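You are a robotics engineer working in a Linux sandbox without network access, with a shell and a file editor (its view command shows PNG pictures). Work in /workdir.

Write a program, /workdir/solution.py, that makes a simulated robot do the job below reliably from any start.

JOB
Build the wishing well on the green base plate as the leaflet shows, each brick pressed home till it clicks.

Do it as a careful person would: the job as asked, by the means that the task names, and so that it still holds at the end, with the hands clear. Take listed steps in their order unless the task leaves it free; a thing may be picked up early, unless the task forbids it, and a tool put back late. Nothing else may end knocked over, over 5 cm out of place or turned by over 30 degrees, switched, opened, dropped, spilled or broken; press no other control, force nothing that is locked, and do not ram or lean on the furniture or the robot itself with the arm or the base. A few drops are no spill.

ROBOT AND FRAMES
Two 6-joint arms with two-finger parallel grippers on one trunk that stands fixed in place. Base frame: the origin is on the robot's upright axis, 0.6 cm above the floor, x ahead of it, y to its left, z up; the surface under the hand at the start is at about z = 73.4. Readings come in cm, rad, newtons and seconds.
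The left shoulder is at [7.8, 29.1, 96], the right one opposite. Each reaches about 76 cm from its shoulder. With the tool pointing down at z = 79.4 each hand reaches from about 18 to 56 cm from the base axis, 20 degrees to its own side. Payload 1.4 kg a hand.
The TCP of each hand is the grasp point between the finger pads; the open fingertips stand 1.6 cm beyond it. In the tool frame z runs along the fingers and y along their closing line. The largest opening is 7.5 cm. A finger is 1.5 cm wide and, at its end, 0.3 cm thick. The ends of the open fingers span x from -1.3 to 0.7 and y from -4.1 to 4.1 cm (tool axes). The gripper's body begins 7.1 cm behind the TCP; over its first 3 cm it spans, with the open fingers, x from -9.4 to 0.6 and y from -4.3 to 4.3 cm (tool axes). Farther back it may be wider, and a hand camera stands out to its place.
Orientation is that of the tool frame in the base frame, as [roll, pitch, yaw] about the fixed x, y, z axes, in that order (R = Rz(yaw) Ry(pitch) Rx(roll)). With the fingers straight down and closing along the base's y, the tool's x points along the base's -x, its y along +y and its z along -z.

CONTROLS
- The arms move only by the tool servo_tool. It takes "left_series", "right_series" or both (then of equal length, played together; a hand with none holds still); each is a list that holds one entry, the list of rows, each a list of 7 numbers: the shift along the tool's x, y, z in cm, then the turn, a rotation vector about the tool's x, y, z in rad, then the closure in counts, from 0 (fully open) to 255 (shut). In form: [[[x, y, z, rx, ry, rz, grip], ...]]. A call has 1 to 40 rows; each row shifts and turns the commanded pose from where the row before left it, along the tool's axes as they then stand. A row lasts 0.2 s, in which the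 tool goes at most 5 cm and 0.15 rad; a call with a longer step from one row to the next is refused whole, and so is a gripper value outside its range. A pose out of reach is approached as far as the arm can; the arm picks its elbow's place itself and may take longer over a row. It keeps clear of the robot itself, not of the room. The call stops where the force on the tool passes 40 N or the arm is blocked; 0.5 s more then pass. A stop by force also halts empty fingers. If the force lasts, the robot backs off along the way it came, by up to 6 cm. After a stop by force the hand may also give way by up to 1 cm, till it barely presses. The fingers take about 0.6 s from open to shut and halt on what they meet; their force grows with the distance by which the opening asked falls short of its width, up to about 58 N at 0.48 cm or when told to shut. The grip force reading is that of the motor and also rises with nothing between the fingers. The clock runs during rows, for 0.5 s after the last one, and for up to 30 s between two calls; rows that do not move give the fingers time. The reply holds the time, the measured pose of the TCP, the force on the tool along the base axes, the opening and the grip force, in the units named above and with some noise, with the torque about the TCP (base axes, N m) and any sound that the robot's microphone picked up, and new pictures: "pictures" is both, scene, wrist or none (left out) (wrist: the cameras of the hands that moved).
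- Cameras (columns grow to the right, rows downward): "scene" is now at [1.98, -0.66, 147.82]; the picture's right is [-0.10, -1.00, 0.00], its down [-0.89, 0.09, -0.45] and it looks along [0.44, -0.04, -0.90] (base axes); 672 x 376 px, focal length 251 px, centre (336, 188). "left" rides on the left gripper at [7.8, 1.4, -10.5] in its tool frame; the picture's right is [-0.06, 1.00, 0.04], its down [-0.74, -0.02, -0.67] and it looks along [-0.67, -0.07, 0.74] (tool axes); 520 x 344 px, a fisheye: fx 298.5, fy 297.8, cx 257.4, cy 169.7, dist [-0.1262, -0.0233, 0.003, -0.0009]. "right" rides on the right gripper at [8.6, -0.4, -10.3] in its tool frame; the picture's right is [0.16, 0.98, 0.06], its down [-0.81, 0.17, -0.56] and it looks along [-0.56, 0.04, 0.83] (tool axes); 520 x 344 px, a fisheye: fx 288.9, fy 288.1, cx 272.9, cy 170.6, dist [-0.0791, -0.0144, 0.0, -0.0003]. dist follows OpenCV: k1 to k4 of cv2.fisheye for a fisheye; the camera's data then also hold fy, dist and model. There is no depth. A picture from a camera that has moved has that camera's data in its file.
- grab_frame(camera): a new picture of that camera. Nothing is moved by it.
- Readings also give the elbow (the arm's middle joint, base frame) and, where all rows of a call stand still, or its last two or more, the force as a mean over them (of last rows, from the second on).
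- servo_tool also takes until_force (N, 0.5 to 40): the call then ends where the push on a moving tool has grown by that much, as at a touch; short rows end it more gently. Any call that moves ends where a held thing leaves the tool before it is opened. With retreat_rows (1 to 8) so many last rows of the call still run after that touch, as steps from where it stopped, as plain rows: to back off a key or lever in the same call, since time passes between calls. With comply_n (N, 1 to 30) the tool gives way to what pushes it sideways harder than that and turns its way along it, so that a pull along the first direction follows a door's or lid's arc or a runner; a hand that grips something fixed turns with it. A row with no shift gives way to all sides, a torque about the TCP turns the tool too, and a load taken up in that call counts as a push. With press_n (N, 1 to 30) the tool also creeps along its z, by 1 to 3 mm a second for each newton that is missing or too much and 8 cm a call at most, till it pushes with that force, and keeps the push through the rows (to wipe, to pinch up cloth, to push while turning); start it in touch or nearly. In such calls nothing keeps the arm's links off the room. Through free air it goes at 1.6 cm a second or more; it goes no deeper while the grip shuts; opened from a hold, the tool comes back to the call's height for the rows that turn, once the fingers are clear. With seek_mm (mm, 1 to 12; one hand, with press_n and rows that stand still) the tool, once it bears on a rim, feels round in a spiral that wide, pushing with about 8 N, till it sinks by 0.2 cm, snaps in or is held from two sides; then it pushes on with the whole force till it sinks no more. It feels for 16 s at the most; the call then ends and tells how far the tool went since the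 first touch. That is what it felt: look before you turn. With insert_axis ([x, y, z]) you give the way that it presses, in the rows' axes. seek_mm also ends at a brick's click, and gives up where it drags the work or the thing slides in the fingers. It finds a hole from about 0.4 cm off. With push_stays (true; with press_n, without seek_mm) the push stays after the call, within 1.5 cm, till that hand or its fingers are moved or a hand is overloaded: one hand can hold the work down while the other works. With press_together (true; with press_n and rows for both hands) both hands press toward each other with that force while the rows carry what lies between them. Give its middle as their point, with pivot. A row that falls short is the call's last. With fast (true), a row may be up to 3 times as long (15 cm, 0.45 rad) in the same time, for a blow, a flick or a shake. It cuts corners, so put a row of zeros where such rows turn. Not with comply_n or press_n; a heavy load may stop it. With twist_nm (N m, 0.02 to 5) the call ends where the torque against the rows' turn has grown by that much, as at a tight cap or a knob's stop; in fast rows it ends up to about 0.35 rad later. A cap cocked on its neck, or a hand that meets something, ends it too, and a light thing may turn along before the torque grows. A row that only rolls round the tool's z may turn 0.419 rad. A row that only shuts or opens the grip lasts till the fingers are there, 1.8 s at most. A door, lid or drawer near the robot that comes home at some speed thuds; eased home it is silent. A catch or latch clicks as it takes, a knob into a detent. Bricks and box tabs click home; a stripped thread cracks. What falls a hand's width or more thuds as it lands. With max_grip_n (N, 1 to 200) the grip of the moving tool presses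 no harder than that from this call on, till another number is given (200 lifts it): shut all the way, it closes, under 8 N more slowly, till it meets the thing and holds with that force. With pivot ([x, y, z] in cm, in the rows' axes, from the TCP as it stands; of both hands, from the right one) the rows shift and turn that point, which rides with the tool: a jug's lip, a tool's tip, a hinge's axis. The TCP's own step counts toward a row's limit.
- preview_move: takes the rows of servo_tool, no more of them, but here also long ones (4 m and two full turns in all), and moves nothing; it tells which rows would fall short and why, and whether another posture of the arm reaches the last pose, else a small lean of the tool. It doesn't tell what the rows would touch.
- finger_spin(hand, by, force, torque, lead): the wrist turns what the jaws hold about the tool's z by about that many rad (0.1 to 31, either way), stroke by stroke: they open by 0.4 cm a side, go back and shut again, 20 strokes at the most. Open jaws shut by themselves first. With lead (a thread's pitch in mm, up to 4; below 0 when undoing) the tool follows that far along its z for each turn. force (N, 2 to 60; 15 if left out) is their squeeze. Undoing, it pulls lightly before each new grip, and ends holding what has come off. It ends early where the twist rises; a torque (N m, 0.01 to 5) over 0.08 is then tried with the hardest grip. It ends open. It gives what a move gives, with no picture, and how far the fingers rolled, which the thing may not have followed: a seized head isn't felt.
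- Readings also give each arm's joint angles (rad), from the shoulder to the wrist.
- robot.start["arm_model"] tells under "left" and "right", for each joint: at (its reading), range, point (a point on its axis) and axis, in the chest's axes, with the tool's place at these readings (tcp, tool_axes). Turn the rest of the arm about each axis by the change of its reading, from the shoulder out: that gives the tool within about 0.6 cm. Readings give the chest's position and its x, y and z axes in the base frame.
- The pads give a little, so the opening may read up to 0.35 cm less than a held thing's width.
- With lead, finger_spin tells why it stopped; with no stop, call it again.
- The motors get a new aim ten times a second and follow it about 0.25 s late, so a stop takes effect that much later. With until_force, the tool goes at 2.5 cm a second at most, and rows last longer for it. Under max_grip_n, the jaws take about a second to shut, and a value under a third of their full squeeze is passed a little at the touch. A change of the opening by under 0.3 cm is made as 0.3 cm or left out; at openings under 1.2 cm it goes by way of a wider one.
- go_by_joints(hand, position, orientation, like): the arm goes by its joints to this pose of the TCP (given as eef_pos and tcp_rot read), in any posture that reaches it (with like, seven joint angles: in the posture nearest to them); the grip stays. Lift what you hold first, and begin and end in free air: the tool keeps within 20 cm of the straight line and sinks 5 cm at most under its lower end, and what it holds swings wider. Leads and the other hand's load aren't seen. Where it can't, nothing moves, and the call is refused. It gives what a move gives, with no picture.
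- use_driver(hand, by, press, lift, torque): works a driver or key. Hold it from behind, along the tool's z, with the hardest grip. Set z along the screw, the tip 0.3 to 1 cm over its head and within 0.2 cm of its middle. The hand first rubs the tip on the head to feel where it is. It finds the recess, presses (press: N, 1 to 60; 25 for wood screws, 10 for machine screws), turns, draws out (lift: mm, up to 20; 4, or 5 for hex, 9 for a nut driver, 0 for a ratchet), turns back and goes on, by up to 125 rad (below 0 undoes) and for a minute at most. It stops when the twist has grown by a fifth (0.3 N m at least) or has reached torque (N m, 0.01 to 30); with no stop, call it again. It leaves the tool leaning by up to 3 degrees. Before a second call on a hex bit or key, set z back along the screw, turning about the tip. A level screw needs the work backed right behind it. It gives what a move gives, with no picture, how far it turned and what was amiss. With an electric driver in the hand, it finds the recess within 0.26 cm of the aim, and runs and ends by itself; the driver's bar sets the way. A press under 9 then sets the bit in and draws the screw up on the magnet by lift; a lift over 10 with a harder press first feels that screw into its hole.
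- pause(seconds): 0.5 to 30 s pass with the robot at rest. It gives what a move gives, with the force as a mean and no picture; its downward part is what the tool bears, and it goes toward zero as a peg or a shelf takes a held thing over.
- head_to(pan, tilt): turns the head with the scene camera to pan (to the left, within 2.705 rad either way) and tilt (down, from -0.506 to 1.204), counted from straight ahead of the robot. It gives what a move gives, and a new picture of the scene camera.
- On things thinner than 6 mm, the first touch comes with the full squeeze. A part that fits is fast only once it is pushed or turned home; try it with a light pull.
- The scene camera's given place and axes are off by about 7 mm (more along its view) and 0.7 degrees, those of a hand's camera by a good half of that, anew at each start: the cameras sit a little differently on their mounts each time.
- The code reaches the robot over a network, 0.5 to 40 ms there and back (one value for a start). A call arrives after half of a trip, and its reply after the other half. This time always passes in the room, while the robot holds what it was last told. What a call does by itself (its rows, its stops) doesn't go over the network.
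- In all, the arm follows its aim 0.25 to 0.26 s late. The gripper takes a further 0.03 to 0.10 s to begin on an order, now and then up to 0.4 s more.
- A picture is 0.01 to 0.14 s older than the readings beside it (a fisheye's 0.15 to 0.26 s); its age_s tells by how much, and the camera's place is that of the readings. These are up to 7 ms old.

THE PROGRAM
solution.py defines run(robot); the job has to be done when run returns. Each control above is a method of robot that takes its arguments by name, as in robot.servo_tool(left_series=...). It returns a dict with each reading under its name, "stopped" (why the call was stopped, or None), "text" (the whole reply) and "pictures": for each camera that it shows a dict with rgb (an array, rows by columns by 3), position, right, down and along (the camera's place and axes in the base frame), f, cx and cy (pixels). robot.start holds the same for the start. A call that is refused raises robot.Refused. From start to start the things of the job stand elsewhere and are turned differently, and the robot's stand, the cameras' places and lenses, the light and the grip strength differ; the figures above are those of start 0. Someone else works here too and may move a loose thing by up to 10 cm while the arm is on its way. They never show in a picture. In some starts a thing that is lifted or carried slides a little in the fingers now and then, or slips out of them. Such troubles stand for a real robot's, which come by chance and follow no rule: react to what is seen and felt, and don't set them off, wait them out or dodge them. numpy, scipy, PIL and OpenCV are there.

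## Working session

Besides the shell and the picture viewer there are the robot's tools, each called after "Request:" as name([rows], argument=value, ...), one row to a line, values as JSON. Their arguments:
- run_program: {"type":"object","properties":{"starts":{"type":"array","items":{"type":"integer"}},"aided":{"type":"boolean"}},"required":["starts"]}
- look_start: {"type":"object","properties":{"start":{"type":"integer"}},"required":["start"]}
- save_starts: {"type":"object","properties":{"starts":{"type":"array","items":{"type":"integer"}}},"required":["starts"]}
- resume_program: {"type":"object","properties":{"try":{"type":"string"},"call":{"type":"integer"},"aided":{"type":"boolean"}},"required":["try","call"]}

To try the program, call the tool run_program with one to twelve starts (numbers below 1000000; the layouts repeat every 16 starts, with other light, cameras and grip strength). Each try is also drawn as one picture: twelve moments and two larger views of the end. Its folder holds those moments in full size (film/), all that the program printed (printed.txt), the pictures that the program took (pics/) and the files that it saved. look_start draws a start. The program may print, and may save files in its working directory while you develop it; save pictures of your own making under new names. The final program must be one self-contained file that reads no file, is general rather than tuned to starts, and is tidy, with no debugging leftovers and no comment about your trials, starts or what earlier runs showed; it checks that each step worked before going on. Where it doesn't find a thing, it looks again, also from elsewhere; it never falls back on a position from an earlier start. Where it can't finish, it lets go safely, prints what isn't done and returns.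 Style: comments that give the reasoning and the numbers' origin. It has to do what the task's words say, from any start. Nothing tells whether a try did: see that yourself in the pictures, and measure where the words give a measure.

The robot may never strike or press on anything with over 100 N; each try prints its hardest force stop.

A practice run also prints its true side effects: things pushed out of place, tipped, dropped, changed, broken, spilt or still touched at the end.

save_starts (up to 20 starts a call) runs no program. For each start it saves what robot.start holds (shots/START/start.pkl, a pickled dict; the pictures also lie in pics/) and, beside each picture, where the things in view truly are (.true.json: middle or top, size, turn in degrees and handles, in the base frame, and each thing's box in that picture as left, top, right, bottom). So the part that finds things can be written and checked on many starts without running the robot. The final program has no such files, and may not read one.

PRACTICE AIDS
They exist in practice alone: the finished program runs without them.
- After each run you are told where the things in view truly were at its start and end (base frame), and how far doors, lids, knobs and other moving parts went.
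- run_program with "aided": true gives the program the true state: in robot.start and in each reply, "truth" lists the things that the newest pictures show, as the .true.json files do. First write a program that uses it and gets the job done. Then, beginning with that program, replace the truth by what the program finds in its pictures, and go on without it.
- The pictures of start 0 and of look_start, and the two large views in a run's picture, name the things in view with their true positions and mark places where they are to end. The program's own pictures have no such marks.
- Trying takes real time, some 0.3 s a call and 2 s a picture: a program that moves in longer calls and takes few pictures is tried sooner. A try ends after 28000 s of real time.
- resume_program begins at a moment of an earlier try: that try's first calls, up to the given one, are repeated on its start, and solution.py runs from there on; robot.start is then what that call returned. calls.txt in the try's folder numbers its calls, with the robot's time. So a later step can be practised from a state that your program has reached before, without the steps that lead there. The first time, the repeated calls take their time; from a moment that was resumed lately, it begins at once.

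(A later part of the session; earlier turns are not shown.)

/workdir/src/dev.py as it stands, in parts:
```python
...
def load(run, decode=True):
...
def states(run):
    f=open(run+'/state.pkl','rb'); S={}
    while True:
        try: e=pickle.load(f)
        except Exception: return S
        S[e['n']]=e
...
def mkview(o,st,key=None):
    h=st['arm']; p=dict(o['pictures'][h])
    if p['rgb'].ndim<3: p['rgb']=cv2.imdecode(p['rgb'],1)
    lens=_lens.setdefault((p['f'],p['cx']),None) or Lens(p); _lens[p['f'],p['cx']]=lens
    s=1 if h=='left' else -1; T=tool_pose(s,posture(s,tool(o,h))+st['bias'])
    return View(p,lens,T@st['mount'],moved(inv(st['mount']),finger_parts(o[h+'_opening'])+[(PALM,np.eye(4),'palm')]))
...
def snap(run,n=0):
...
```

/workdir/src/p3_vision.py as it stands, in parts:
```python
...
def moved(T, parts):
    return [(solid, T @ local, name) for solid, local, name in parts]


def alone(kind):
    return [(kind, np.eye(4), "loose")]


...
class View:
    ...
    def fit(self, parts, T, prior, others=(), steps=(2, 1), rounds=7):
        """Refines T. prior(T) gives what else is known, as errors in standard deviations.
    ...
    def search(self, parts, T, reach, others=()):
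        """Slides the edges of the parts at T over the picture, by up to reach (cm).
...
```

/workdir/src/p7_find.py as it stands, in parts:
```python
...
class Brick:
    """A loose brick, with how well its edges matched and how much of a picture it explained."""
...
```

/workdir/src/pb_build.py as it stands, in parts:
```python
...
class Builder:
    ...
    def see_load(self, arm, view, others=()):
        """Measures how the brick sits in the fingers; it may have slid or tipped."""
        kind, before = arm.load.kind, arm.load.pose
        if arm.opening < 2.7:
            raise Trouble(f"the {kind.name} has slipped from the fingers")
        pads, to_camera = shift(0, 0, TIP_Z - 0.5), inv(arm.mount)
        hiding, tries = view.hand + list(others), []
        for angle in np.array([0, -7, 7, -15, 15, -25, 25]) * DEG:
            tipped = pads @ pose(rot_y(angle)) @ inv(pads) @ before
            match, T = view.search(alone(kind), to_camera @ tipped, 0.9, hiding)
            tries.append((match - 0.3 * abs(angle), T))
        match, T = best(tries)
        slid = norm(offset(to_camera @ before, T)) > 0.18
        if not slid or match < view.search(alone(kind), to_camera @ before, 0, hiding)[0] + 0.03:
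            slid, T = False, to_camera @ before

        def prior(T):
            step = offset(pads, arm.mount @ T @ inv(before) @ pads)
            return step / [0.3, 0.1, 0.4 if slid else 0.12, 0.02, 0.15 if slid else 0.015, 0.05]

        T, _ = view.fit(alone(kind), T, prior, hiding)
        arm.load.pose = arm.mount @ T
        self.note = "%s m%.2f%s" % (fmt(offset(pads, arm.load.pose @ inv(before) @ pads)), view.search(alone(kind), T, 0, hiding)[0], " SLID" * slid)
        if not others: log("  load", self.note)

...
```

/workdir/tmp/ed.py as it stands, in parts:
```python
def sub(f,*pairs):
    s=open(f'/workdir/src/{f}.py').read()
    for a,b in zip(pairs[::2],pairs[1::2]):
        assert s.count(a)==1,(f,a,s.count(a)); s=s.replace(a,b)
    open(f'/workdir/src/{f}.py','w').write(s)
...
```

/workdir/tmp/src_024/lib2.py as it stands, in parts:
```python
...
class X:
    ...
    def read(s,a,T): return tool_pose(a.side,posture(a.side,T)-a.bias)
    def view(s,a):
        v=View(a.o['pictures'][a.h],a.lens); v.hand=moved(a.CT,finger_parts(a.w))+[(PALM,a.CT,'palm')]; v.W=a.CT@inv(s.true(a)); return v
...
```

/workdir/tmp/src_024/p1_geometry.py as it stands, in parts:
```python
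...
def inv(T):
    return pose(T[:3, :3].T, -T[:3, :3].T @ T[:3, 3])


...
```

```bash
cd /workdir && cat src/p3_vision.py
```

```text
# --------------------------------------------------------------------------------------
# Seeing: known shapes are drawn into the picture and moved till they explain it
# --------------------------------------------------------------------------------------

FACES = 12  # face numbers of one solid
PATCH, RIM = 18, 3  # the side of a patch and the margin for its blur, in pixels
BLUR = 1.1  # the lens's blur with our own smoothing, in pixels
GRAIN = 1.5  # what is left of the picture's noise, in grey levels
OPPONENT = np.float32([[0.58, 0.58, 0.58], [0.71, -0.71, 0], [0.41, 0.41, -0.82]])
_gap = np.arange(PATCH)[:, None] + RIM - np.arange(PATCH + 2 * RIM)
SMOOTH = np.float32(np.exp(-_gap ** 2 / (2 * BLUR ** 2)))
SMOOTH /= SMOOTH.sum(1, keepdims=True)
SMOOTH_BETWEEN = (SMOOTH[:, 1:] + SMOOTH[:, :-1]) / 2  # for values between two pixels


class Lens:
    """Turns points in a camera's frame into pixels, and pixels into rays."""

    def __init__(self, picture):
        self.focal = np.array([picture["f"], picture.get("fy", picture["f"])])
        self.centre = np.array([picture["cx"], picture["cy"]])
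        self.size = picture["rgb"].shape[1::-1]
        self.angles = np.linspace(0, 1.2, 600)
        if picture.get("model") == "fisheye":
            bend = sum(k * self.angles ** (2 * i + 2) for i, k in enumerate(picture["dist"]))
            radii = self.angles * (1 + bend)
        else:
            radii = np.tan(self.angles)
        self.radii = np.maximum.accumulate(radii) + 1e-6 * self.angles
        self.tables = {}

    def project(self, points):
        points = np.asarray(points, float)
        aside = np.hypot(points[..., 0], points[..., 1]) + 1e-9
        radius = np.interp(np.arctan2(aside, points[..., 2]), self.angles, self.radii)
        return self.centre + self.focal * points[..., :2] * (radius / aside)[..., None]

    def rays(self, pixels):
        flat = (np.asarray(pixels, float) - self.centre) / self.focal
        radius = np.linalg.norm(flat, axis=-1, keepdims=True) + 1e-9
        angle = np.interp(radius, self.radii, self.angles)
        return np.concatenate([flat / radius * np.sin(angle), np.cos(angle)], -1)

    def table(self, step):
        """For a picture shrunk by step: each pixel's ray, and pixels per sideways radian."""
        if step not in self.tables:
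            rows, cols = np.mgrid[:self.size[1] // step, :self.size[0] // step]
            pixels = np.stack([cols, rows], -1) * step + (step - 1) / 2
            # Rays are staggered within their pixels, so that blurred edges fall between them.
            stagger = np.stack([(rows * 2 + cols // 5) % 5, (cols * 2 + rows // 5) % 5], -1)
            rays = self.rays(pixels + (stagger - 2) / 5 * step)
            spread = np.stack([self.rays(pixels + d) - self.rays(pixels - d)
                               for d in np.eye(2) * step / 2] + [self.rays(pixels)], -1)
            gain = np.linalg.inv(spread + 1e-7 * np.eye(3))[..., :2, :]
            self.tables[step] = np.float32(rays), np.float32(np.clip(gain, -3e3, 3e3))
        return self.tables[step]


class Drawing:
    """Solids (solid, pose in the camera's frame, name) cast into a window of the picture."""

    def __init__(self, lens, step, window, parts):
        x0, y0, x1, y1 = window
        self.rays = lens.table(step)[0][y0:y1, x0:x1]
        size = self.rays.shape[:2]
        self.depth = np.full(size, np.inf, np.float32)
        self.label = np.zeros(size, np.int32)
        self.part = np.full(size, -1, np.int32)
        self.shade = np.full(size + (2,), np.nan, np.float32)
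        names = [name for _, _, name in parts]
        for index, (solid, T, name) in enumerate(parts):
            inside = np.zeros(size, np.uint8)
            hull = cv2.convexHull(np.int32(outline(lens, solid, T) / step - (x0, y0)))
            cv2.fillConvexPoly(inside, hull, 1)
            cv2.polylines(inside, [hull], True, 1, 4)
            rows, cols = np.nonzero(inside)
            if len(rows) == 0:
                continue
            rays = np.float32(T[:3, :3].T) @ self.rays[rows, cols].T
            depth, face, shade = solid.cast(inv(T)[:3, 3], rays)
            front = depth < self.depth[rows, cols]
            where = rows[front], cols[front]
            self.depth[where], self.part[where] = depth[front], index
            self.label[where] = 1 + FACES * names.index(name) + face[front]
            self.shade[where] = shade.T[front]


def outline(lens, solid, T):
    """Pixels round a solid: its corners and, as a fisheye bends edges, points between."""
    corners = apply(T, solid.corners)
    return lens.project(((corners[:, None] + corners) / 2).reshape(-1, 3))


def moved(T, parts):
    return [(solid, T @ local, name) for solid, local, name in parts]


def alone(kind):
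    return [(kind, np.eye(4), "loose")]


def edge_field(image):
    """Edges as vectors at twice their angle, which is blind to the sign of the contrast."""
    gx = cv2.Sobel(image, cv2.CV_32F, 1, 0, scale=1 / 8).reshape(*image.shape[:2], -1)
    gy = cv2.Sobel(image, cv2.CV_32F, 0, 1, scale=1 / 8).reshape(gx.shape)
    return np.stack([(gx * gx - gy * gy).sum(-1), 2 * (gx * gy).sum(-1)], -1)


def edge_distance(mask):
    """Each pixel's distance from the edge of a mask, below zero inside."""
    mask = np.uint8(mask)
    distance = (cv2.distanceTransform(1 - mask, cv2.DIST_L2, 5)
                - cv2.distanceTransform(mask, cv2.DIST_L2, 5))
    return cv2.GaussianBlur(np.clip(distance, -200, 200), (0, 0), 1)


def camera_pose(picture):
    axes = np.array([picture[k] for k in ("right", "down", "along")], float).T
    return pose(Rotation.from_matrix(axes).as_matrix(), picture["position"])


class View:
    """One picture, with the means to find and to fit shapes in it.

    hand holds the parts of the gripper that stand in the picture, in the camera's frame.
    A search heeds only the edges that lie where focus is 1."""

    def __init__(self, picture, lens, camera, hand=(), focus=1):
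        self.lens, self.rgb = lens, np.asarray(picture["rgb"])
        self.camera, self.hand, self.focus = camera, list(hand), focus
        self.images, self.fields = {}, {}

    def narrowed(self, parts=(), focus=1):
        """This view, with these parts (in the camera's frame) left out as the hand is."""
        return View({"rgb": self.rgb}, self.lens, self.camera, self.hand + list(parts), focus)

    def cover(self, parts):
        """1 for the pixels that these parts (in the camera's frame) take up."""
        drawn = Drawing(self.lens, 2, (0, 0, *np.array(self.lens.size) // 2), parts)
        return cv2.resize(np.uint8(drawn.part >= 0), self.lens.size)

    @cached_property
    def free(self):
        """1 for the pixels that show the room, 0 for the hand and a fisheye's black corners."""
        black = cv2.morphologyEx(np.uint8(self.rgb.max(2) < 8), cv2.MORPH_OPEN, np.ones((7, 7)))
        return np.float32(cv2.dilate(black | self.cover(self.hand), np.ones((5, 5))) == 0)

    @cached_property
    def balanced(self):
        """The picture without its colour cast. The fingers are nearly grey: next to a white
        brick they have 7 % more red."""
        fingers = cv2.erode(self.cover(self.hand[:len(FINGERS)]), np.ones((13, 13)))
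        cast = self.rgb[fingers > 0].mean(0) / (1.07, 1, 1)
        return self.rgb * np.float32(cast.mean() / cast)

    def shows(self, kind, T):
        """The share of a brick at T (camera's frame) that is in the picture and not hidden."""
        pixels = outline(self.lens, kind, T)
        return ndimage.map_coordinates(self.free, pixels.T[::-1], order=0).mean()

    def sample(self, image, points):
        """The values of an image of this view at points in the camera's frame."""
        pixels = self.lens.project(points)
        return ndimage.map_coordinates(image, pixels.T[::-1], order=1, mode="nearest")

    def image(self, step):
        if step not in self.images:
            image = np.float32(self.rgb) @ OPPONENT.T
            if step > 1:
                image = cv2.resize(image, None, fx=1 / step, fy=1 / step,
                                   interpolation=cv2.INTER_AREA)
            self.images[step] = cv2.GaussianBlur(image, (0, 0), 0.5 if step == 1 else 0.95)
        return self.images[step]

    def window(self, parts, step, margin):
        pixels = np.concatenate([outline(self.lens, solid, T) for solid, T, _ in parts]) / step
        size = np.array(self.lens.size) // step
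        return (np.clip(pixels.min(0) - margin, 0, size).astype(int),
                np.clip(pixels.max(0) + margin, 0, size).astype(int))

    def compare(self, parts, T, others, step):
        """How well the parts at pose T explain the picture, and the way to a better pose.

        Gloss and shadows leave no colour to rely on, so in each small patch every face gets
        the colour (with a gradient) that fits best. What is left over tells how the edges
        should move. Returns the gain over a blank patch, summed, and the normal equations
        for a step of T in its own axes."""
        low, high = self.window(moved(T, parts), step, 3)
        cells = (np.array(self.lens.size) // step - 2 * RIM) // PATCH
        low = np.clip((low - RIM) // PATCH, 0, cells) * PATCH
        high = np.clip(-(-(high - RIM) // PATCH), 0, cells) * PATCH + 2 * RIM
        if (high - low <= 2 * RIM).any():
            return 0.0, np.zeros((6, 6)), np.zeros(6)
        drawn = Drawing(self.lens, step, (*low, *high), moved(T, parts) + others)
        region = np.s_[low[1]:high[1], low[0]:high[0]]
        ours = (drawn.part >= 0) & (drawn.part < len(parts))
        side = PATCH + 2 * RIM

        def tiles(array):
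            windows = np.lib.stride_tricks.sliding_window_view(array, (side, side), (0, 1))
            return windows[::PATCH, ::PATCH]

        core = np.s_[..., RIM:-RIM, RIM:-RIM]
        used = tiles(ours)[core].sum((2, 3)) > 8
        count = int(used.sum())
        if count == 0:
            return 0.0, np.zeros((6, 6)), np.zeros(6)

        # Each face in a patch gives three terms: a colour and its change in two directions.
        label = tiles(drawn.label)[used]
        patch = np.arange(count)[:, None, None]
        total = int(label.max()) + 1
        area = np.bincount((patch * total + label).ravel(), minlength=count * total)
        area = area.reshape(count, total)
        rank = np.minimum(np.argsort(np.argsort(-area, 1), 1), 9)[patch, label]
        ramp = np.float32(np.mgrid[:side, :side] / side - 0.5)
        shade = tiles(drawn.shade)[used]
        shade = np.where(np.isnan(shade), ramp, shade)
        faces = int(rank.max()) + 1
        sharp = np.zeros((count, 3, faces, side, side), np.float32)
        rows, cols = np.ogrid[:side, :side]
        for term, value in enumerate((1, shade[:, 0], shade[:, 1])):
            sharp[patch, term, rank, rows, cols] = value

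        def blurred(array, down=SMOOTH, across=SMOOTH):
            half = (array.reshape(-1, array.shape[-1]) @ across.T)
            return (down @ half.reshape(-1, array.shape[-2], PATCH)).reshape(count, -1, PATCH ** 2)

        terms = blurred(sharp)
        seen = tiles(self.image(step)[region])[used][core].reshape(count, 3, -1)
        seen = seen - seen.mean(2, keepdims=True)
        ridge = np.diag(np.repeat(np.float32([0.02, 0.3, 0.3]), faces))
        colours = np.linalg.solve(terms @ terms.swapaxes(1, 2) + ridge,
                                  terms @ seen.swapaxes(1, 2)).swapaxes(1, 2)
        rest = seen - colours @ terms
        spread = (rest ** 2).mean(2) + GRAIN ** 2
        blank = ramp[core].reshape(2, -1) - ramp[core].mean()
        blank_rest = seen - seen @ blank.T @ blank / (blank[0] ** 2).sum()
        gain = np.log(((blank_rest ** 2).mean(2) + GRAIN ** 2) / spread).sum()
        gain -= 0.1 * ((area > 3).sum() - count)  # what any further face gains by chance

        # An edge moves with the nearer of its two sides.
        depth = np.where(ours, drawn.depth, np.float32(1))
        point = (drawn.rays * depth[..., None] - np.float32(T[:3, 3])) @ np.float32(T[:3, :3])
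        slide = self.lens.table(step)[1][region] * (ours / depth)[..., None, None]
        slide = (slide.reshape(-1, 3) @ np.float32(T[:3, :3])).reshape(slide.shape)
        flow = np.concatenate([slide, np.cross(point[:, :, None], slide)], -1)
        flow_x, flow_y = flow[:, :, 0].copy(), flow[:, :, 1].copy()
        np.copyto(flow_x[:, :-1], flow[:, 1:, 0],
                  where=(drawn.depth[:, 1:] < drawn.depth[:, :-1])[..., None])
        np.copyto(flow_y[:-1], flow[1:, :, 1],
                  where=(drawn.depth[1:] < drawn.depth[:-1])[..., None])
        painted = (colours @ sharp.reshape(count, 3 * faces, -1)).reshape(count, 3, 1, side, side)
        change = -blurred(np.diff(painted, axis=4) * tiles(flow_x)[used][:, None, :, :, :-1],
                          across=SMOOTH_BETWEEN)
        change -= blurred(np.diff(painted, axis=3) * tiles(flow_y)[used][:, None, :, :-1],
                          down=SMOOTH_BETWEEN)

        # Pixels and patches that stay unexplained (glints, foreign edges) count for less.
        weight = 1 / (1 + (rest ** 2 / spread[..., None]).sum(1, keepdims=True) / 12)
        both = np.concatenate([change, rest], 1)
        weighted = terms * weight
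        both -= np.linalg.solve(weighted @ terms.swapaxes(1, 2) + ridge,
                                weighted @ both.swapaxes(1, 2)).swapaxes(1, 2) @ terms
        change, rest = both[:, :18].reshape(count, 3, 6, -1), both[:, 18:, :, None]
        # Some 25 neighbouring pixels share one error, for the blur.
        weighted = change * (weight[:, None] / (25 * spread[..., None, None]))
        return (float(gain), np.float64((weighted @ change.swapaxes(2, 3)).sum((0, 1))),
                np.float64((weighted @ rest).sum((0, 1))[:, 0]))

    def fit(self, parts, T, prior, others=(), steps=(2, 1), rounds=7):
        """Refines T. prior(T) gives what else is known, as errors in standard deviations.

        Returns the pose and its gain."""
        gain = 0.0
        size = max(np.abs(apply(local, solid.corners)).max() for solid, local, _ in parts)
        for step in steps:
            for _ in range(rounds):
                gain, H, g = self.compare(parts, T, list(others), step)
                error = prior(T)
                J = np.array([(prior(T @ nudge(d * 1e-4)) - error) / 1e-4 for d in np.eye(6)])
                move = np.linalg.solve(H + J @ J.T + 1e-3 * np.eye(6), g - J @ error)
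                T = T @ nudge(move)
                if norm(move[:3]) + size * norm(move[3:]) < 0.012 * step ** 2:
                    break
        return T, gain

    def fit_outline(self, parts, T, mask, prior, others):
        """Pulls the parts' free outline onto the edge of a mask, also from far off."""
        distance = edge_distance(mask)
        for reach in (12, 4, 1.5):  # pixels; points farther from the edge hardly count
            points = self.outline_points(parts, T, others)
            if len(points) < 12:
                break

            def errors(move):
                gap = self.sample(distance, apply(T @ nudge(move), points)) / reach
                soft = np.sign(gap) * np.sqrt(np.log1p(gap ** 2) * 60 / len(points))
                return np.r_[soft, prior(T @ nudge(move))]

            # The solver scales its trial steps by the start value, so that must not be zero.
            T = T @ nudge(least_squares(lambda x: errors(x - 1), np.ones(6), diff_step=1e-3,
                                        x_scale=[1, 1, 1, 0.1, 0.1, 0.1], method="lm",
                                        max_nfev=100, xtol=1e-3).x - 1)
        return T

    def outline_share(self, parts, T, mask, others):
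        """The share of the parts' free outline that lies on the edge of a mask."""
        gaps = self.sample(edge_distance(mask), apply(T, self.outline_points(parts, T, others)))
        return (np.sum(np.abs(gaps) < 3) + 5) / (len(gaps) + 10)  # a few points tell little

    def outline_points(self, parts, T, others):
        """Points of the parts that border on the background, in the parts' own frame."""
        low, high = self.window(moved(T, parts), 2, 3)
        if (high - low < 4).any():
            return np.zeros((0, 3))
        drawn = Drawing(self.lens, 2, (*low, *high), moved(T, parts) + list(others))
        edge = ((drawn.part >= 0) & ndimage.binary_dilation(drawn.part < 0)
                & ~ndimage.binary_dilation(drawn.part >= len(parts), iterations=3))
        return apply(inv(T), drawn.rays[edge] * drawn.depth[edge, None])

    def edges(self, step):
        """The picture's edges; all from about 5 grey levels a pixel on count alike."""
        if step not in self.fields:
            field = edge_field(self.image(step) if step > 1 else
                               cv2.GaussianBlur(self.image(1), (0, 0), 0.8))
            free = cv2.resize(self.free * self.focus, field.shape[1::-1], interpolation=cv2.INTER_AREA)
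            self.fields[step] = field * (free / (np.linalg.norm(field, axis=-1) + 20))[..., None]
        return self.fields[step]

    def search(self, parts, T, reach, others=()):
        """Slides the edges of the parts at T over the picture, by up to reach (cm).

        Returns the best match (1 with all edges in place) and the pose that has it."""
        distance, parts = norm(T[:3, 3]), moved(T, parts)
        step = 1 if distance > 24 and reach < 3 and len(parts) == 1 else 2
        low, high = self.window(parts, step, 3)
        if (high - low < 8).any():
            return 0.0, T
        drawn = Drawing(self.lens, step, (*low, *high), parts + list(others))
        hidden, face = drawn.part >= len(parts), (drawn.label - 1) % FACES
        if np.count_nonzero(drawn.label[~hidden]) < 30:
            return 0.0, T
        # A stud's rim looks like the top, and its bore is all dark.
        label = drawn.label - 9 * (face == 9) - (face == 11)
        masks = np.float32(label[..., None] == np.unique(label))
        lines = edge_field(cv2.GaussianBlur(masks, (0, 0), 0.9))
        lines[cv2.dilate(np.uint8(hidden), np.ones((7, 7))) > 0] = 0
        length = np.linalg.norm(lines, axis=-1, keepdims=True) + 1e-9
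        template = lines - length * lines.sum((0, 1)) / length.sum()  # blind to parallel lines
        template /= (template * lines / length).sum() + 1e-6
        r = int(reach / distance * self.lens.focal[0] / step) + 1
        field = cv2.copyMakeBorder(self.edges(step), r, r, r, r, cv2.BORDER_CONSTANT)
        match = cv2.matchTemplate(field[low[1]:high[1] + 2 * r, low[0]:high[0] + 2 * r],
                                  template, cv2.TM_CCORR)
        row, col = np.unravel_index(match.argmax(), match.shape)
        middle = (low + high) / 2 * step
        before, after = self.lens.rays([middle, middle + np.array([col - r, row - r]) * step])
        return float(match[row, col]), pose(rot(np.cross(before, after))) @ T


def near_to(T, spread, R=np.eye(3)):
    """A prior: the pose is T, give or take spread (six numbers, in the axes in which T has R)."""
    return lambda other: (offset(T, other).reshape(2, 3) @ R.T).ravel() / spread
```

```bash
cd /workdir && diff tmp/src_024/p3_vision.py src/p3_vision.py; diff tmp/src_024/p2_shapes.py src/p2_shapes.py; sed -n '/def see_load/,/def let_go/p' tmp/src_024/pb_build.py
```

```text
125c125,126
<     hand holds the parts of the gripper that stand in the picture, in the camera's frame."""
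---
>     hand holds the parts of the gripper that stand in the picture, in the camera's frame.
>     A search heeds only the edges that lie where focus is 1."""
127c128
<     def __init__(self, picture, lens, camera, hand=()):
---
>     def __init__(self, picture, lens, camera, hand=(), focus=1):
129c130
<         self.camera, self.hand = camera, list(hand)
---
>         self.camera, self.hand, self.focus = camera, list(hand), focus
131a133,136
>     def narrowed(self, parts=(), focus=1):
>         """This view, with these parts (in the camera's frame) left out as the hand is."""
>         return View({"rgb": self.rgb}, self.lens, self.camera, self.hand + list(parts), focus)
> 
322c327
<             free = cv2.resize(self.free, field.shape[1::-1], interpolation=cv2.INTER_AREA)
---
>             free = cv2.resize(self.free * self.focus, field.shape[1::-1], interpolation=cv2.INTER_AREA)
357,359c362,364
< def near_to(T, spread):
<     """A prior: the pose is T, give or take spread (six numbers, in T's axes)."""
<     return lambda other: offset(T, other) / spread
---
> def near_to(T, spread, R=np.eye(3)):
>     """A prior: the pose is T, give or take spread (six numbers, in the axes in which T has R)."""
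>     return lambda other: (offset(T, other).reshape(2, 3) @ R.T).ravel() / spread
8a9
> WALL = 0.34
104a106,110
>         rim = product((-hx, STUD_R - PITCH / 2, hx), (-hy, hy))
>         if form == "round":
>             rim = [hx * rot_z(turn * np.pi / 8)[0, :2] for turn in range(16)]
>         self.hull = np.array([(x, y, z) for x, y in rim  # the points on which it can rest
>                               for z in (0, SLOPE_LIP if form == "slope" and x > 0 else self.top)])
108a115,127
> 
>     def cast(self, eye, rays):
>         """Adds the underside's hollow (face 7), in which a square brick has a row of tubes."""
>         near, face, shade = super().cast(eye, rays)
>         if eye[2] < 0:
>             under, (hx, hy) = np.flatnonzero((face == 1) & (near < np.inf)), self.half
>             x, y = np.abs(eye[:2, None] + near[under] * rays[:2, under])
>             hollow = np.hypot(x, y) < hx - WALL
>             if not self.radius:
>                 tube = np.abs(np.hypot(wrap(x, PITCH), y) - 0.55) < 0.12
>                 hollow = (x < hx - WALL) & (y < hy - WALL) & ~(tube & (x < hx - PITCH / 2))
>             face[under[hollow]] = 7
>         return near, face, shade
    def see_load(self, arm, view, others=()):
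        """Measures how the brick sits in the fingers; it may have slid or tipped."""
        kind, before = arm.load.kind, arm.load.pose
        if arm.opening < 2.7:
            raise Trouble(f"the {kind.name} has slipped from the fingers")
        pads, to_camera = shift(0, 0, TIP_Z - 0.5), inv(arm.mount)
        tries = []
        for angle in np.array([0, -7, 7, -15, 15, -25, 25]) * DEG:
            match, T = view.search(alone(kind), to_camera @ pads @ pose(rot_y(angle)) @ inv(pads) @ before, 0.9)
            tries.append((match - 0.3 * abs(angle), T))
        match, T = best(tries)
        slid = norm(offset(to_camera @ before, T)) > 0.18
        if not slid or match < view.search(alone(kind), to_camera @ before, 0)[0] + 0.03:
            slid, T = False, to_camera @ before

        def prior(T):
            step = offset(pads, arm.mount @ T @ inv(before) @ pads)
            return step / [0.3, 0.1, 0.4 if slid else 0.12, 0.02, 0.15 if slid else 0.015, 0.05]

        T, _ = view.fit(alone(kind), T, prior, view.hand + list(others))
        arm.load.pose = arm.mount @ T
        self.note = "%s m%.2f%s" % (fmt(offset(pads, arm.load.pose @ inv(before) @ pads)), view.search(alone(kind), T, 0)[0], " SLID" * slid)
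        if not others: log("  load", self.note)

    def let_go(self, arm):
```

```bash
cd /workdir && cat src/dev.py; cat tmp/ed.py; cat tmp/t2.py; ls tmp
```

```text
import pickle, numpy as np, cv2, glob, sys
np.set_printoptions(precision=2,suppress=True,linewidth=200)
def load(run, decode=True):
    if isinstance(run,int) or str(run).isdigit(): run=glob.glob(f'/workdir/runs/{int(run):03d}_*')[0]
    f=open(run+'/log.pkl','rb'); L=[]
    while True:
        try: e=pickle.load(f)
        except Exception: break
        if decode:
            for p in e[3].get('pictures',{}).values(): p['rgb']=cv2.imdecode(p['rgb'],1)
        L.append(e)
    return L
def extra(o):
    return [l for l in o['text'].split('\n') if not l.startswith(('left_','right_','chest','head','time_s','left joints','right joints','stops so'))]
def mont(ims,cols,sc=1,out='/workdir/tmp/m.png'):
    h=max(i.shape[0] for i in ims);w=max(i.shape[1] for i in ims);rows=(len(ims)+cols-1)//cols
    W=np.zeros((h*rows,w*cols,3),np.uint8)
    for k,i in enumerate(ims): W[h*(k//cols):h*(k//cols)+i.shape[0],w*(k%cols):w*(k%cols)+i.shape[1]]=i
    if sc!=1: W=cv2.resize(W,None,fx=sc,fy=sc,interpolation=cv2.INTER_CUBIC if sc>1 else cv2.INTER_AREA)
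    cv2.imwrite(out,W[...,::-1])
import time
def use(*names):
    for n in names: exec(compile(open(glob.glob(f'/workdir/src/{n}_*.py')[0]).read(),glob.glob(f'/workdir/src/{n}_*.py')[0],'exec'),globals())
def tool(o,h): return pose(Rotation.from_euler('xyz',o[h+'_tcp_rot']).as_matrix(),o[h+'_eef_pos'])
def overlay(view,parts,crop=None,Z=3,size=None):
    """zoomed picture with thin model edges; rotated by 180 for hand cameras"""
    import copy
    if crop is None: lo,hi=view.window(parts[:1],1,15)
    else: lo,hi=np.array(crop[:2]),np.array(crop[2:])
    if size is not None:
        c=(lo+hi)//2; size=np.array(size); lo=np.clip(c-size//2,0,np.array(view.lens.size)-size); hi=lo+size
    L=copy.copy(view.lens); L.tables={}; L.focal=L.focal*Z; L.centre=(L.centre-lo+.5)*Z-.5; L.size=tuple((hi-lo)*Z)
    r,c=np.mgrid[:L.size[1],:L.size[0]]; L.tables[1]=(np.float32(L.rays(np.stack([c,r],-1))),None)
    im=cv2.resize(view.rgb[lo[1]:hi[1],lo[0]:hi[0]],None,fx=Z,fy=Z,interpolation=cv2.INTER_CUBIC)
    if parts:
        lab=Drawing(L,1,(0,0,*L.size),parts).label
        e=np.zeros(lab.shape,bool); e[1:]|=lab[1:]!=lab[:-1]; e[:,1:]|=lab[:,1:]!=lab[:,:-1]
        im[e]=im[e]*.4+np.array([255,40,40])*.6
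    return im[::-1,::-1].copy() if view.lens.size[0]<600 else im
def kind_of(name):
    for k,K in (('green',BASE),('tile',TILE),('grey two-by-six',LONG),('grey',GREY),('white',WHITE),('pink',PINK),('brown',BEAM),('sloped',SLOPE),('purple',PURPLE),('yellow',YELLOW)):
        if k in name: return K
def true_pose(t): return pose(rot_z(t['yaw']*DEG),[*t['centre'][:2],t['centre'][2]-kind_of(t['name']).top/2])
def scat(x,y,c=None,W=380,H=280,title=''):
    x=np.asarray(x,float);y=np.asarray(y,float)
    im=np.full((H,W,3),255,np.uint8); x0,x1,y0,y1=min(x.min(),0),max(x.max(),0),min(y.min(),0),max(y.max(),0)
    X=lambda v:int(20+(v-x0)/(x1-x0+1e-9)*(W-40)); Y=lambda v:int(H-20-(v-y0)/(y1-y0+1e-9)*(H-50))
    cv2.line(im,(X(0),0),(X(0),H),(200,200,200));cv2.line(im,(0,Y(0)),(W,Y(0)),(200,200,200))
    cols=[(220,0,0),(0,150,0),(0,0,230),(200,150,0),(160,0,200),(0,170,170),(0,0,0),(128,128,128)]
    for i in range(len(x)): cv2.circle(im,(X(x[i]),Y(y[i])),2,cols[int(c[i])%8] if c is not None else (0,0,0),-1)
    cv2.putText(im,'%s x %.3g..%.3g y %.3g..%.3g'%(title,x0,x1,y0,y1),(4,14),0,.42,(0,0,0)); return im
def scenes():
    """(name, picture, truth) of scene pictures with parked arms, then of the starts"""
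    import json; out=[]
    for run in sorted(glob.glob('/workdir/runs/007_*'))+['/workdir/runs/010_start%d'%s for s in(0,3,8)]:
        L=load(run,False); o=[o for n,c,k,o in L if c=='head_to'][0]; p=o['pictures']['scene']; p['rgb']=cv2.imdecode(p['rgb'],1)
        T=list(o['truth']); T+=[t for e in L for t in e[3].get('truth',[]) if 'yellow' in t['name']][:1]
        out.append((run[-7:],p,T))
    for s in range(16):
        out.append((str(s),pickle.load(open(f'/workdir/shots/{s}/start.pkl','rb'))['pictures']['scene'],json.load(open(f'/workdir/shots/{s}/pics/000_scene.true.json'))['things']))
    return out
def log(*a): print(*a)
def fmt(d): return '[%4.1f %4.1f %4.1f|%4.1f %4.1f %4.1f]'%(*d[:3]*10,*np.degrees(d[3:]))
def useall(): use(*sorted(f.split('/')[-1].split('_')[0] for f in glob.glob('/workdir/src/p*_*.py')))
def states(run):
    f=open(run+'/state.pkl','rb'); S={}
    while True:
        try: e=pickle.load(f)
        except Exception: return S
        S[e['n']]=e
_lens={}
def mkview(o,st,key=None):
    h=st['arm']; p=dict(o['pictures'][h])
    if p['rgb'].ndim<3: p['rgb']=cv2.imdecode(p['rgb'],1)
    lens=_lens.setdefault((p['f'],p['cx']),None) or Lens(p); _lens[p['f'],p['cx']]=lens
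    s=1 if h=='left' else -1; T=tool_pose(s,posture(s,tool(o,h))+st['bias'])
    return View(p,lens,T@st['mount'],moved(inv(st['mount']),finger_parts(o[h+'_opening'])+[(PALM,np.eye(4),'palm')]))
def mktray(st):
    t=Tray.__new__(Tray); t.frame,t.half=st['tray']; return t

def snap(run,n=0):
    import io
    K={k.name:k for k in globals().values() if isinstance(k,Kind)}
    class U(pickle.Unpickler):
        def persistent_load(s,p):
            if p[0]=='lens':
                l=Lens.__new__(Lens); l.__dict__=pickle.loads(p[1]); return l
            return K[p[1]] if p[0]=='kind' else None if p[0]=='robot' else globals()[p[1]]
    f=open('/workdir/runs/'+run+'/snaps.pkl','rb')
    while True:
        k,b=pickle.load(f)
        if k>=n: return U(io.BytesIO(b)).load()
_VERB=1

def sub(f,*pairs):
    s=open(f'/workdir/src/{f}.py').read()
    for a,b in zip(pairs[::2],pairs[1::2]):
        assert s.count(a)==1,(f,a,s.count(a)); s=s.replace(a,b)
    open(f'/workdir/src/{f}.py','w').write(s)
def between(f,a,b,new):
    s=open(f'/workdir/src/{f}.py').read(); i=s.index(a); j=s.index(b,i) if b else len(s)
    open(f'/workdir/src/{f}.py','w').write(s[:i]+new+s[j:])
exec(open('src/dev.py').read()); useall()
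def site_at(run,n):
    B=snap(run,0); S=B.site; st=states('runs/'+run)[n]; K={k.name:k for k in globals().values() if isinstance(k,Kind)}
    S.plate=st['plate']; S.well=[(K[k],T,i) for i,(k,T) in enumerate(st['well'])]; S.stock=[Brick(K[k],T) for k,T in st['stock']]; S.astray=None
    return B,S,st
if __name__=='__main__':
  ims=[]
  for spec in sys.argv[1:]:
    run,ns,kind=spec.split(':'); L={e[0]:e for e in load('runs/'+run,False)}
    for n in map(int,ns.split(',')):
        B,S,st=site_at(run,n); v=mkview(L[n][3],st); S.astray=globals()[kind]; t=time.time()
        found=[b for b in S.scan(v) if b.kind is S.astray]
        print(n,'%.1fs'%(time.time()-t),[(b.middle.round(1),'m%.2f'%b.match,round(tilt_of(b.pose)/DEG),round(b.score)) for b in found],[t['centre'] for t in L[n][3].get('truth',[]) if kind_of(t['name']) is S.astray])
        ims.append(overlay(v,[(b.kind,inv(v.camera)@b.pose,i) for i,b in enumerate(found)],(60,0,460,260),Z=2))
  mont(ims,2,0.75)
a.py
bias.pkl
bias.py
br.py
c8.py
cal.pkl
col.py
col0.pkl
col1.pkl
det.pkl
det.py
det0.pkl
det3.pkl
e1.py
e10.py
e11.py
e2.py
e3.py
e4.py
e5.py
e6.py
e7.py
e8.py
e9.py
ed.py
fing.py
fing2.py
fits.pkl
hov.py
hts.py
j.py
lag.py
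lag2.py
lag3.py
lag4.py
lag5.py
lb.py
list.py
m.png
m1.png
meet.py
mont.py
mt.py
near.py
o1
o2
old_survey.py
ov.py
pic.py
pl.py
plan.py
plan2.py
plobs.pkl
reach.py
riv.py
riv0.pkl
riv1.pkl
riv2.py
riv3.py
sc0.png
sc1.png
sc2.png
sc3.png
scol.pkl
seam.py
seats.py
shape.py
sl.py
src_021
src_024
st0.pkl
st1.pkl
stiff.py
stk.py
stud.py
stud2.py
sv.py
t1.py
t2.py
t3.py
t4.py
wellset.pkl
wellset.py
welltest.py
wt.py
wt0.pkl
wt1.pkl
wu.py
wu0.pkl
wu1.pkl
wu2.py
```

```bash
cd /workdir && export OMP_NUM_THREADS=1 OPENBLAS_NUM_THREADS=1 && python - <<'E'
exec(open('tmp/ed.py').read())
sub('pb_build','''        hiding, tries = view.hand + list(others), []
''','''        tries = []
''','to_camera @ tipped, 0.9, hiding)','to_camera @ tipped, 0.9, view.hand)',
'to_camera @ before, 0, hiding)[0] + 0.03','to_camera @ before, 0, view.hand)[0] + 0.03',
'T, _ = view.fit(alone(kind), T, prior, hiding)','T, _ = view.fit(alone(kind), T, prior, view.hand + list(others))',
'view.search(alone(kind), T, 0, hiding)[0]','view.search(alone(kind), T, 0, view.hand)[0]')
E
cat tmp/sl.py; grep -h -c SLID runs/024_*/exp.txt; grep -h SLID runs/024_*/exp.txt | head -30
```

```text
import glob,re,sys,numpy as np,collections
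np.set_printoptions(precision=2,suppress=True,linewidth=200)
num=lambda s:[float(x) for x in re.findall(r'-?\d+\.\d*',s)]
D=[];cnt=collections.defaultdict(list)
for r in sorted(glob.glob('runs/'+sys.argv[1]+'*')):
    rest=None;sl=None;k=0;name=None
    for l in open(r+'/exp.txt'):
        if 'STEP' in l:
            if name and rest is not None: cnt[name].append(k)
            rest=sl=None;k=0;name=' '.join(l.split()[2:5])
        if ' rests ' in l:
            new=np.array(num(l.split('rests')[1]))
            if sl is not None:
                way=-rest[:2]/np.linalg.norm(rest[:2]+1e-6)
                D.append((np.linalg.norm(rest[:2]),sl[0],np.array(sl[1:3])@way,(new-rest)[:2]@way,rest[2],new[2]))
            rest=new;sl=None
        if ' slide ' in l: sl=num(l.split('slide')[1]);k+=1
D=np.array(D); m=np.abs(D[:,4]-4.2)<.01
for lo,hi in((0,.7),(.7,1.2),(1.2,2),(2,3),(3,9)):
    s=m&(D[:,0]>=lo)&(D[:,0]<hi); f=s&(D[:,5]>4.1)
    print(lo,hi,s.sum(),'caught %.2f'%(1-f.sum()/max(s.sum(),1)),'loss',(D[f,2]-D[f,3]).round(1))
for k,v in cnt.items(): print(k,v)
0
0
0
2
1
5
3
0
183   load [-1.6 -0.0 -1.6| 0.2 -0.2 -0.2] m0.45 SLID
781   load [-2.8 -0.1 -1.8| 0.2 -0.0  0.6] m0.40 SLID
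413   load [-1.3 -0.1 -1.1| 0.5  1.1 -0.7] m0.37 SLID
 50   load [ 0.9  0.4  6.4| 0.1 12.0 -0.8] m0.42 SLID
 88    miss [ 0.6 -0.2  2.5| 0.4  8.4 -0.1] hand [ 4.8 -0.1  0.8|-0.2  9.5  0.1] m0.50 SLID
102    miss [-2.1 -0.1  0.3|-0.4  3.1 -0.0] hand [ 4.3  0.1  3.8| 0.9  3.0  0.6] m0.53 SLID
126    miss [ 1.6 -0.3  1.7|-0.2 10.5 -0.5] hand [ 1.6 -0.1  3.0| 0.4 11.2  0.4] m0.53 SLID
266   load [-0.6  0.0 -1.6| 0.4  0.0  0.7] m0.51 SLID
514   load [-0.9 -0.3 -1.7|-0.0  0.5  0.8] m0.39 SLID
764   load [ 1.1  0.0  1.2|-0.2  0.2  0.4] m0.44 SLID
814   load [-1.4  0.2 -0.9|-0.1  2.6 -0.5] m0.40 SLID
```

```bash
cd /workdir && export OMP_NUM_THREADS=1 OPENBLAS_NUM_THREADS=1 && cat > tmp/ld.py <<'E'
exec(open('tmp/t2.py').read().split("if __name__")[0])
import re
def log(*a): pass
K={k.name:k for k in globals().values() if isinstance(k,Kind)}
for run in sys.argv[1:]:
    L={e[0]:e for e in load('runs/'+run,False)}; ST=states('runs/'+run); B=snap(run,0); S=B.site
    old={int(l.split()[0]):l.strip() for l in open(f'runs/{run}/exp.txt') if ' miss ' in l or ' load ' in l}
    ms=[];t=time.time()
    ns=sorted(ST)
    for n,nx in zip(ns,ns[1:]):
        st=ST[n]
        if not st['load'] or n not in old: continue
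        arm=S.arms[st['arm']=='right']; arm.read(L[n][3]); arm.load=Brick(K[st['load'][0]],st['load'][1])
        v=mkview(L[n][3],st); well=[(K[k],T,i) for i,(k,T) in enumerate(st['well'])]
        try: B.see_load(arm,v,moved(inv(v.camera)@ST[nx]['plate'],well) if ' miss ' in old[n] else ())
        except Trouble as e: print(n,e); continue
        m=float(re.search(r'm(-?[\d.]+)',B.note)[1]); ms.append(m)
        if 'SLID' in B.note or 'SLID' in old[n] or m<0.3: print(run,n,st['load'][0],'new',B.note,'| old',old[n][-46:])
    print(run,len(ms),np.percentile(ms,[0,5,50,95,100]),'%.0fs'%(time.time()-t))
E
(timeout 560 python tmp/ld.py 024_start2 024_start3 024_start4 024_start7 > tmp/o1 2>&1 &  timeout 560 python tmp/ld.py 024_start9 024_start10 024_start13 024_start15 > tmp/o2 2>&1; wait); cat tmp/o1 tmp/o2
```

```text
024_start2 56 blue tile new [-3.9  0.1  0.8|-0.7 10.1 -0.2] m0.67 SLID | old .0] hand [-0.3  0.1  0.3|-0.1  0.0 -0.1] m0.47
024_start2 183 grey 2x6 brick new [-1.7 -0.0 -1.6| 0.1 -0.2 -0.2] m0.50 SLID | old oad [-1.6 -0.0 -1.6| 0.2 -0.2 -0.2] m0.45 SLID
024_start2 464 pink round brick new [ 1.2 -0.0 -0.7| 0.9  0.8  1.4] m0.42 SLID | old 4   load [ 1.0 -0.0 -0.5| 1.0  0.4  1.2] m0.30
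024_start2 781 purple slope new [-2.8 -0.1 -1.8| 0.2 -0.0  0.6] m0.40 SLID | old oad [-2.8 -0.1 -1.8| 0.2 -0.0  0.6] m0.40 SLID
024_start2 78 [0.31 0.38 0.53 0.67 0.81] 10s
024_start3 413 white round brick new [-1.5 -0.1 -0.9| 0.5  1.1 -0.5] m0.48 SLID | old oad [-1.3 -0.1 -1.1| 0.5  1.1 -0.7] m0.37 SLID
024_start3 652 purple slope new [-0.3  0.0  0.3| 0.2 -0.1  0.2] m0.45 SLID | old .1] hand [-0.2  0.0  0.2| 0.1 -0.1  0.2] m0.28
024_start3 79 [0.3  0.34 0.51 0.71 0.77] 9s
024_start4 50 blue tile new [ 0.8  0.1  3.5| 1.0 -0.4  0.2] m0.75 SLID | old oad [ 0.9  0.4  6.4| 0.1 12.0 -0.8] m0.42 SLID
024_start4 88 blue tile new [ 4.7 -0.1  0.7|-0.2  8.8 -0.0] m0.72 SLID | old and [ 4.8 -0.1  0.8|-0.2  9.5  0.1] m0.50 SLID
024_start4 102 blue tile new [-0.4  0.1  0.7| 0.1 -0.5  0.3] m0.74 | old and [ 4.3  0.1  3.8| 0.9  3.0  0.6] m0.53 SLID
024_start4 126 blue tile new [ 1.3  0.1  0.5|-1.7 -0.6 -0.2] m0.69 | old and [ 1.6 -0.1  3.0| 0.4 11.2  0.4] m0.53 SLID
024_start4 266 grey 2x6 brick new [-0.6  0.0 -1.6| 0.4  0.0  0.7] m0.59 SLID | old oad [-0.6  0.0 -1.6| 0.4  0.0  0.7] m0.51 SLID
024_start4 41 [0.33 0.37 0.59 0.72 0.75] 5s
024_start7 54 blue tile new [-3.3  0.3  0.4|-0.2  9.9 -0.7] m0.21 SLID | old .0] hand [ 0.1  0.0 -0.1| 0.3 -0.0  0.2] m0.46
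024_start7 58 blue tile new [-3.0  0.3 -0.1|-0.4 10.3 -0.6] m0.14 SLID | old .3] hand [ 0.2 -0.0 -0.4|-0.1  0.4 -0.1] m0.44
024_start7 62 blue tile new [ 0.2 -0.0 -0.3|-0.2  0.0  0.0] m0.53 SLID | old .3] hand [-0.0 -0.0 -0.0|-0.3 -0.0 -0.0] m0.43
024_start7 462 pink round brick new [ 0.7  0.1 -1.1| 0.7  0.5 -0.2] m0.36 SLID | old 2   load [ 0.7  0.1 -1.0| 0.7  0.4 -0.1] m0.31
024_start7 464 pink round brick new [-0.3  0.1  0.4| 0.2  0.1  0.5] m0.29 | old .7] hand [-0.3  0.1  0.4| 0.2  0.1  0.5] m0.27
024_start7 466 pink round brick new [ 0.3 -0.0 -0.3| 0.1  0.2  0.5] m0.27 | old .4] hand [ 0.3 -0.0 -0.3| 0.1  0.2  0.5] m0.27
024_start7 472 pink round brick new [ 0.0 -0.0 -0.1|-0.0  0.2 -0.3] m0.27 | old .0] hand [ 0.0 -0.0 -0.1|-0.0  0.2 -0.3] m0.26
024_start7 514 pink round brick new [-0.9 -0.3 -1.7|-0.0  0.5  0.8] m0.51 SLID | old oad [-0.9 -0.3 -1.7|-0.0  0.5  0.8] m0.39 SLID
024_start7 764 purple slope new [ 1.2  0.0  1.1|-0.2  0.3  0.3] m0.59 | old oad [ 1.1  0.0  1.2|-0.2  0.2  0.4] m0.44 SLID
024_start7 814 purple slope new [-1.4  0.2 -0.9|-0.1  2.6 -0.5] m0.46 SLID | old oad [-1.4  0.2 -0.9|-0.1  2.6 -0.5] m0.40 SLID
024_start7 81 [0.14 0.29 0.47 0.63 0.78] 10s
024_start9 4 [0.74 0.74 0.77 0.82 0.83] 1s
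024_start10 321 grey 2x2 brick new [ 0.1  0.1 -0.2|-0.2 -0.1 -0.2] m0.28 | old .2] hand [ 0.1  0.1 -0.2|-0.2 -0.1 -0.2] m0.20
024_start10 553 pink round brick new [-0.8 -0.6  0.8| 0.3 -0.1 -0.1] m0.26 | old 3   load [-0.8 -0.6  0.8| 0.3 -0.1 -0.1] m0.20
024_start10 55 [0.26 0.35 0.54 0.69 0.78] 7s
024_start13 298 grey 2x2 brick new [-0.1 -0.0  0.2| 0.1 -0.2 -0.3] m0.19 | old .0] hand [-0.1 -0.0  0.2| 0.1 -0.2 -0.3] m0.15
024_start13 737 purple slope new [ 0.7 -0.0  0.4|-0.1  0.5  0.4] m0.36 SLID | old 7   load [ 0.7 -0.0  0.3|-0.2  0.4  0.3] m0.38
024_start13 79 [0.19 0.32 0.5  0.68 0.78] 10s
024_start15 339 white round brick new [-1.4  0.0 -0.1| 0.4 -0.2  0.3] m0.55 SLID | old 9   load [-1.3  0.0 -0.1| 0.4 -0.3  0.4] m0.42
024_start15 373 white round brick new [-0.4 -0.1  0.6| 0.5  0.0  0.3] m0.46 SLID | old .9] hand [-0.4 -0.1  0.5| 0.4 -0.1  0.4] m0.37
024_start15 48 [0.3  0.34 0.54 0.71 0.86] 6s
```

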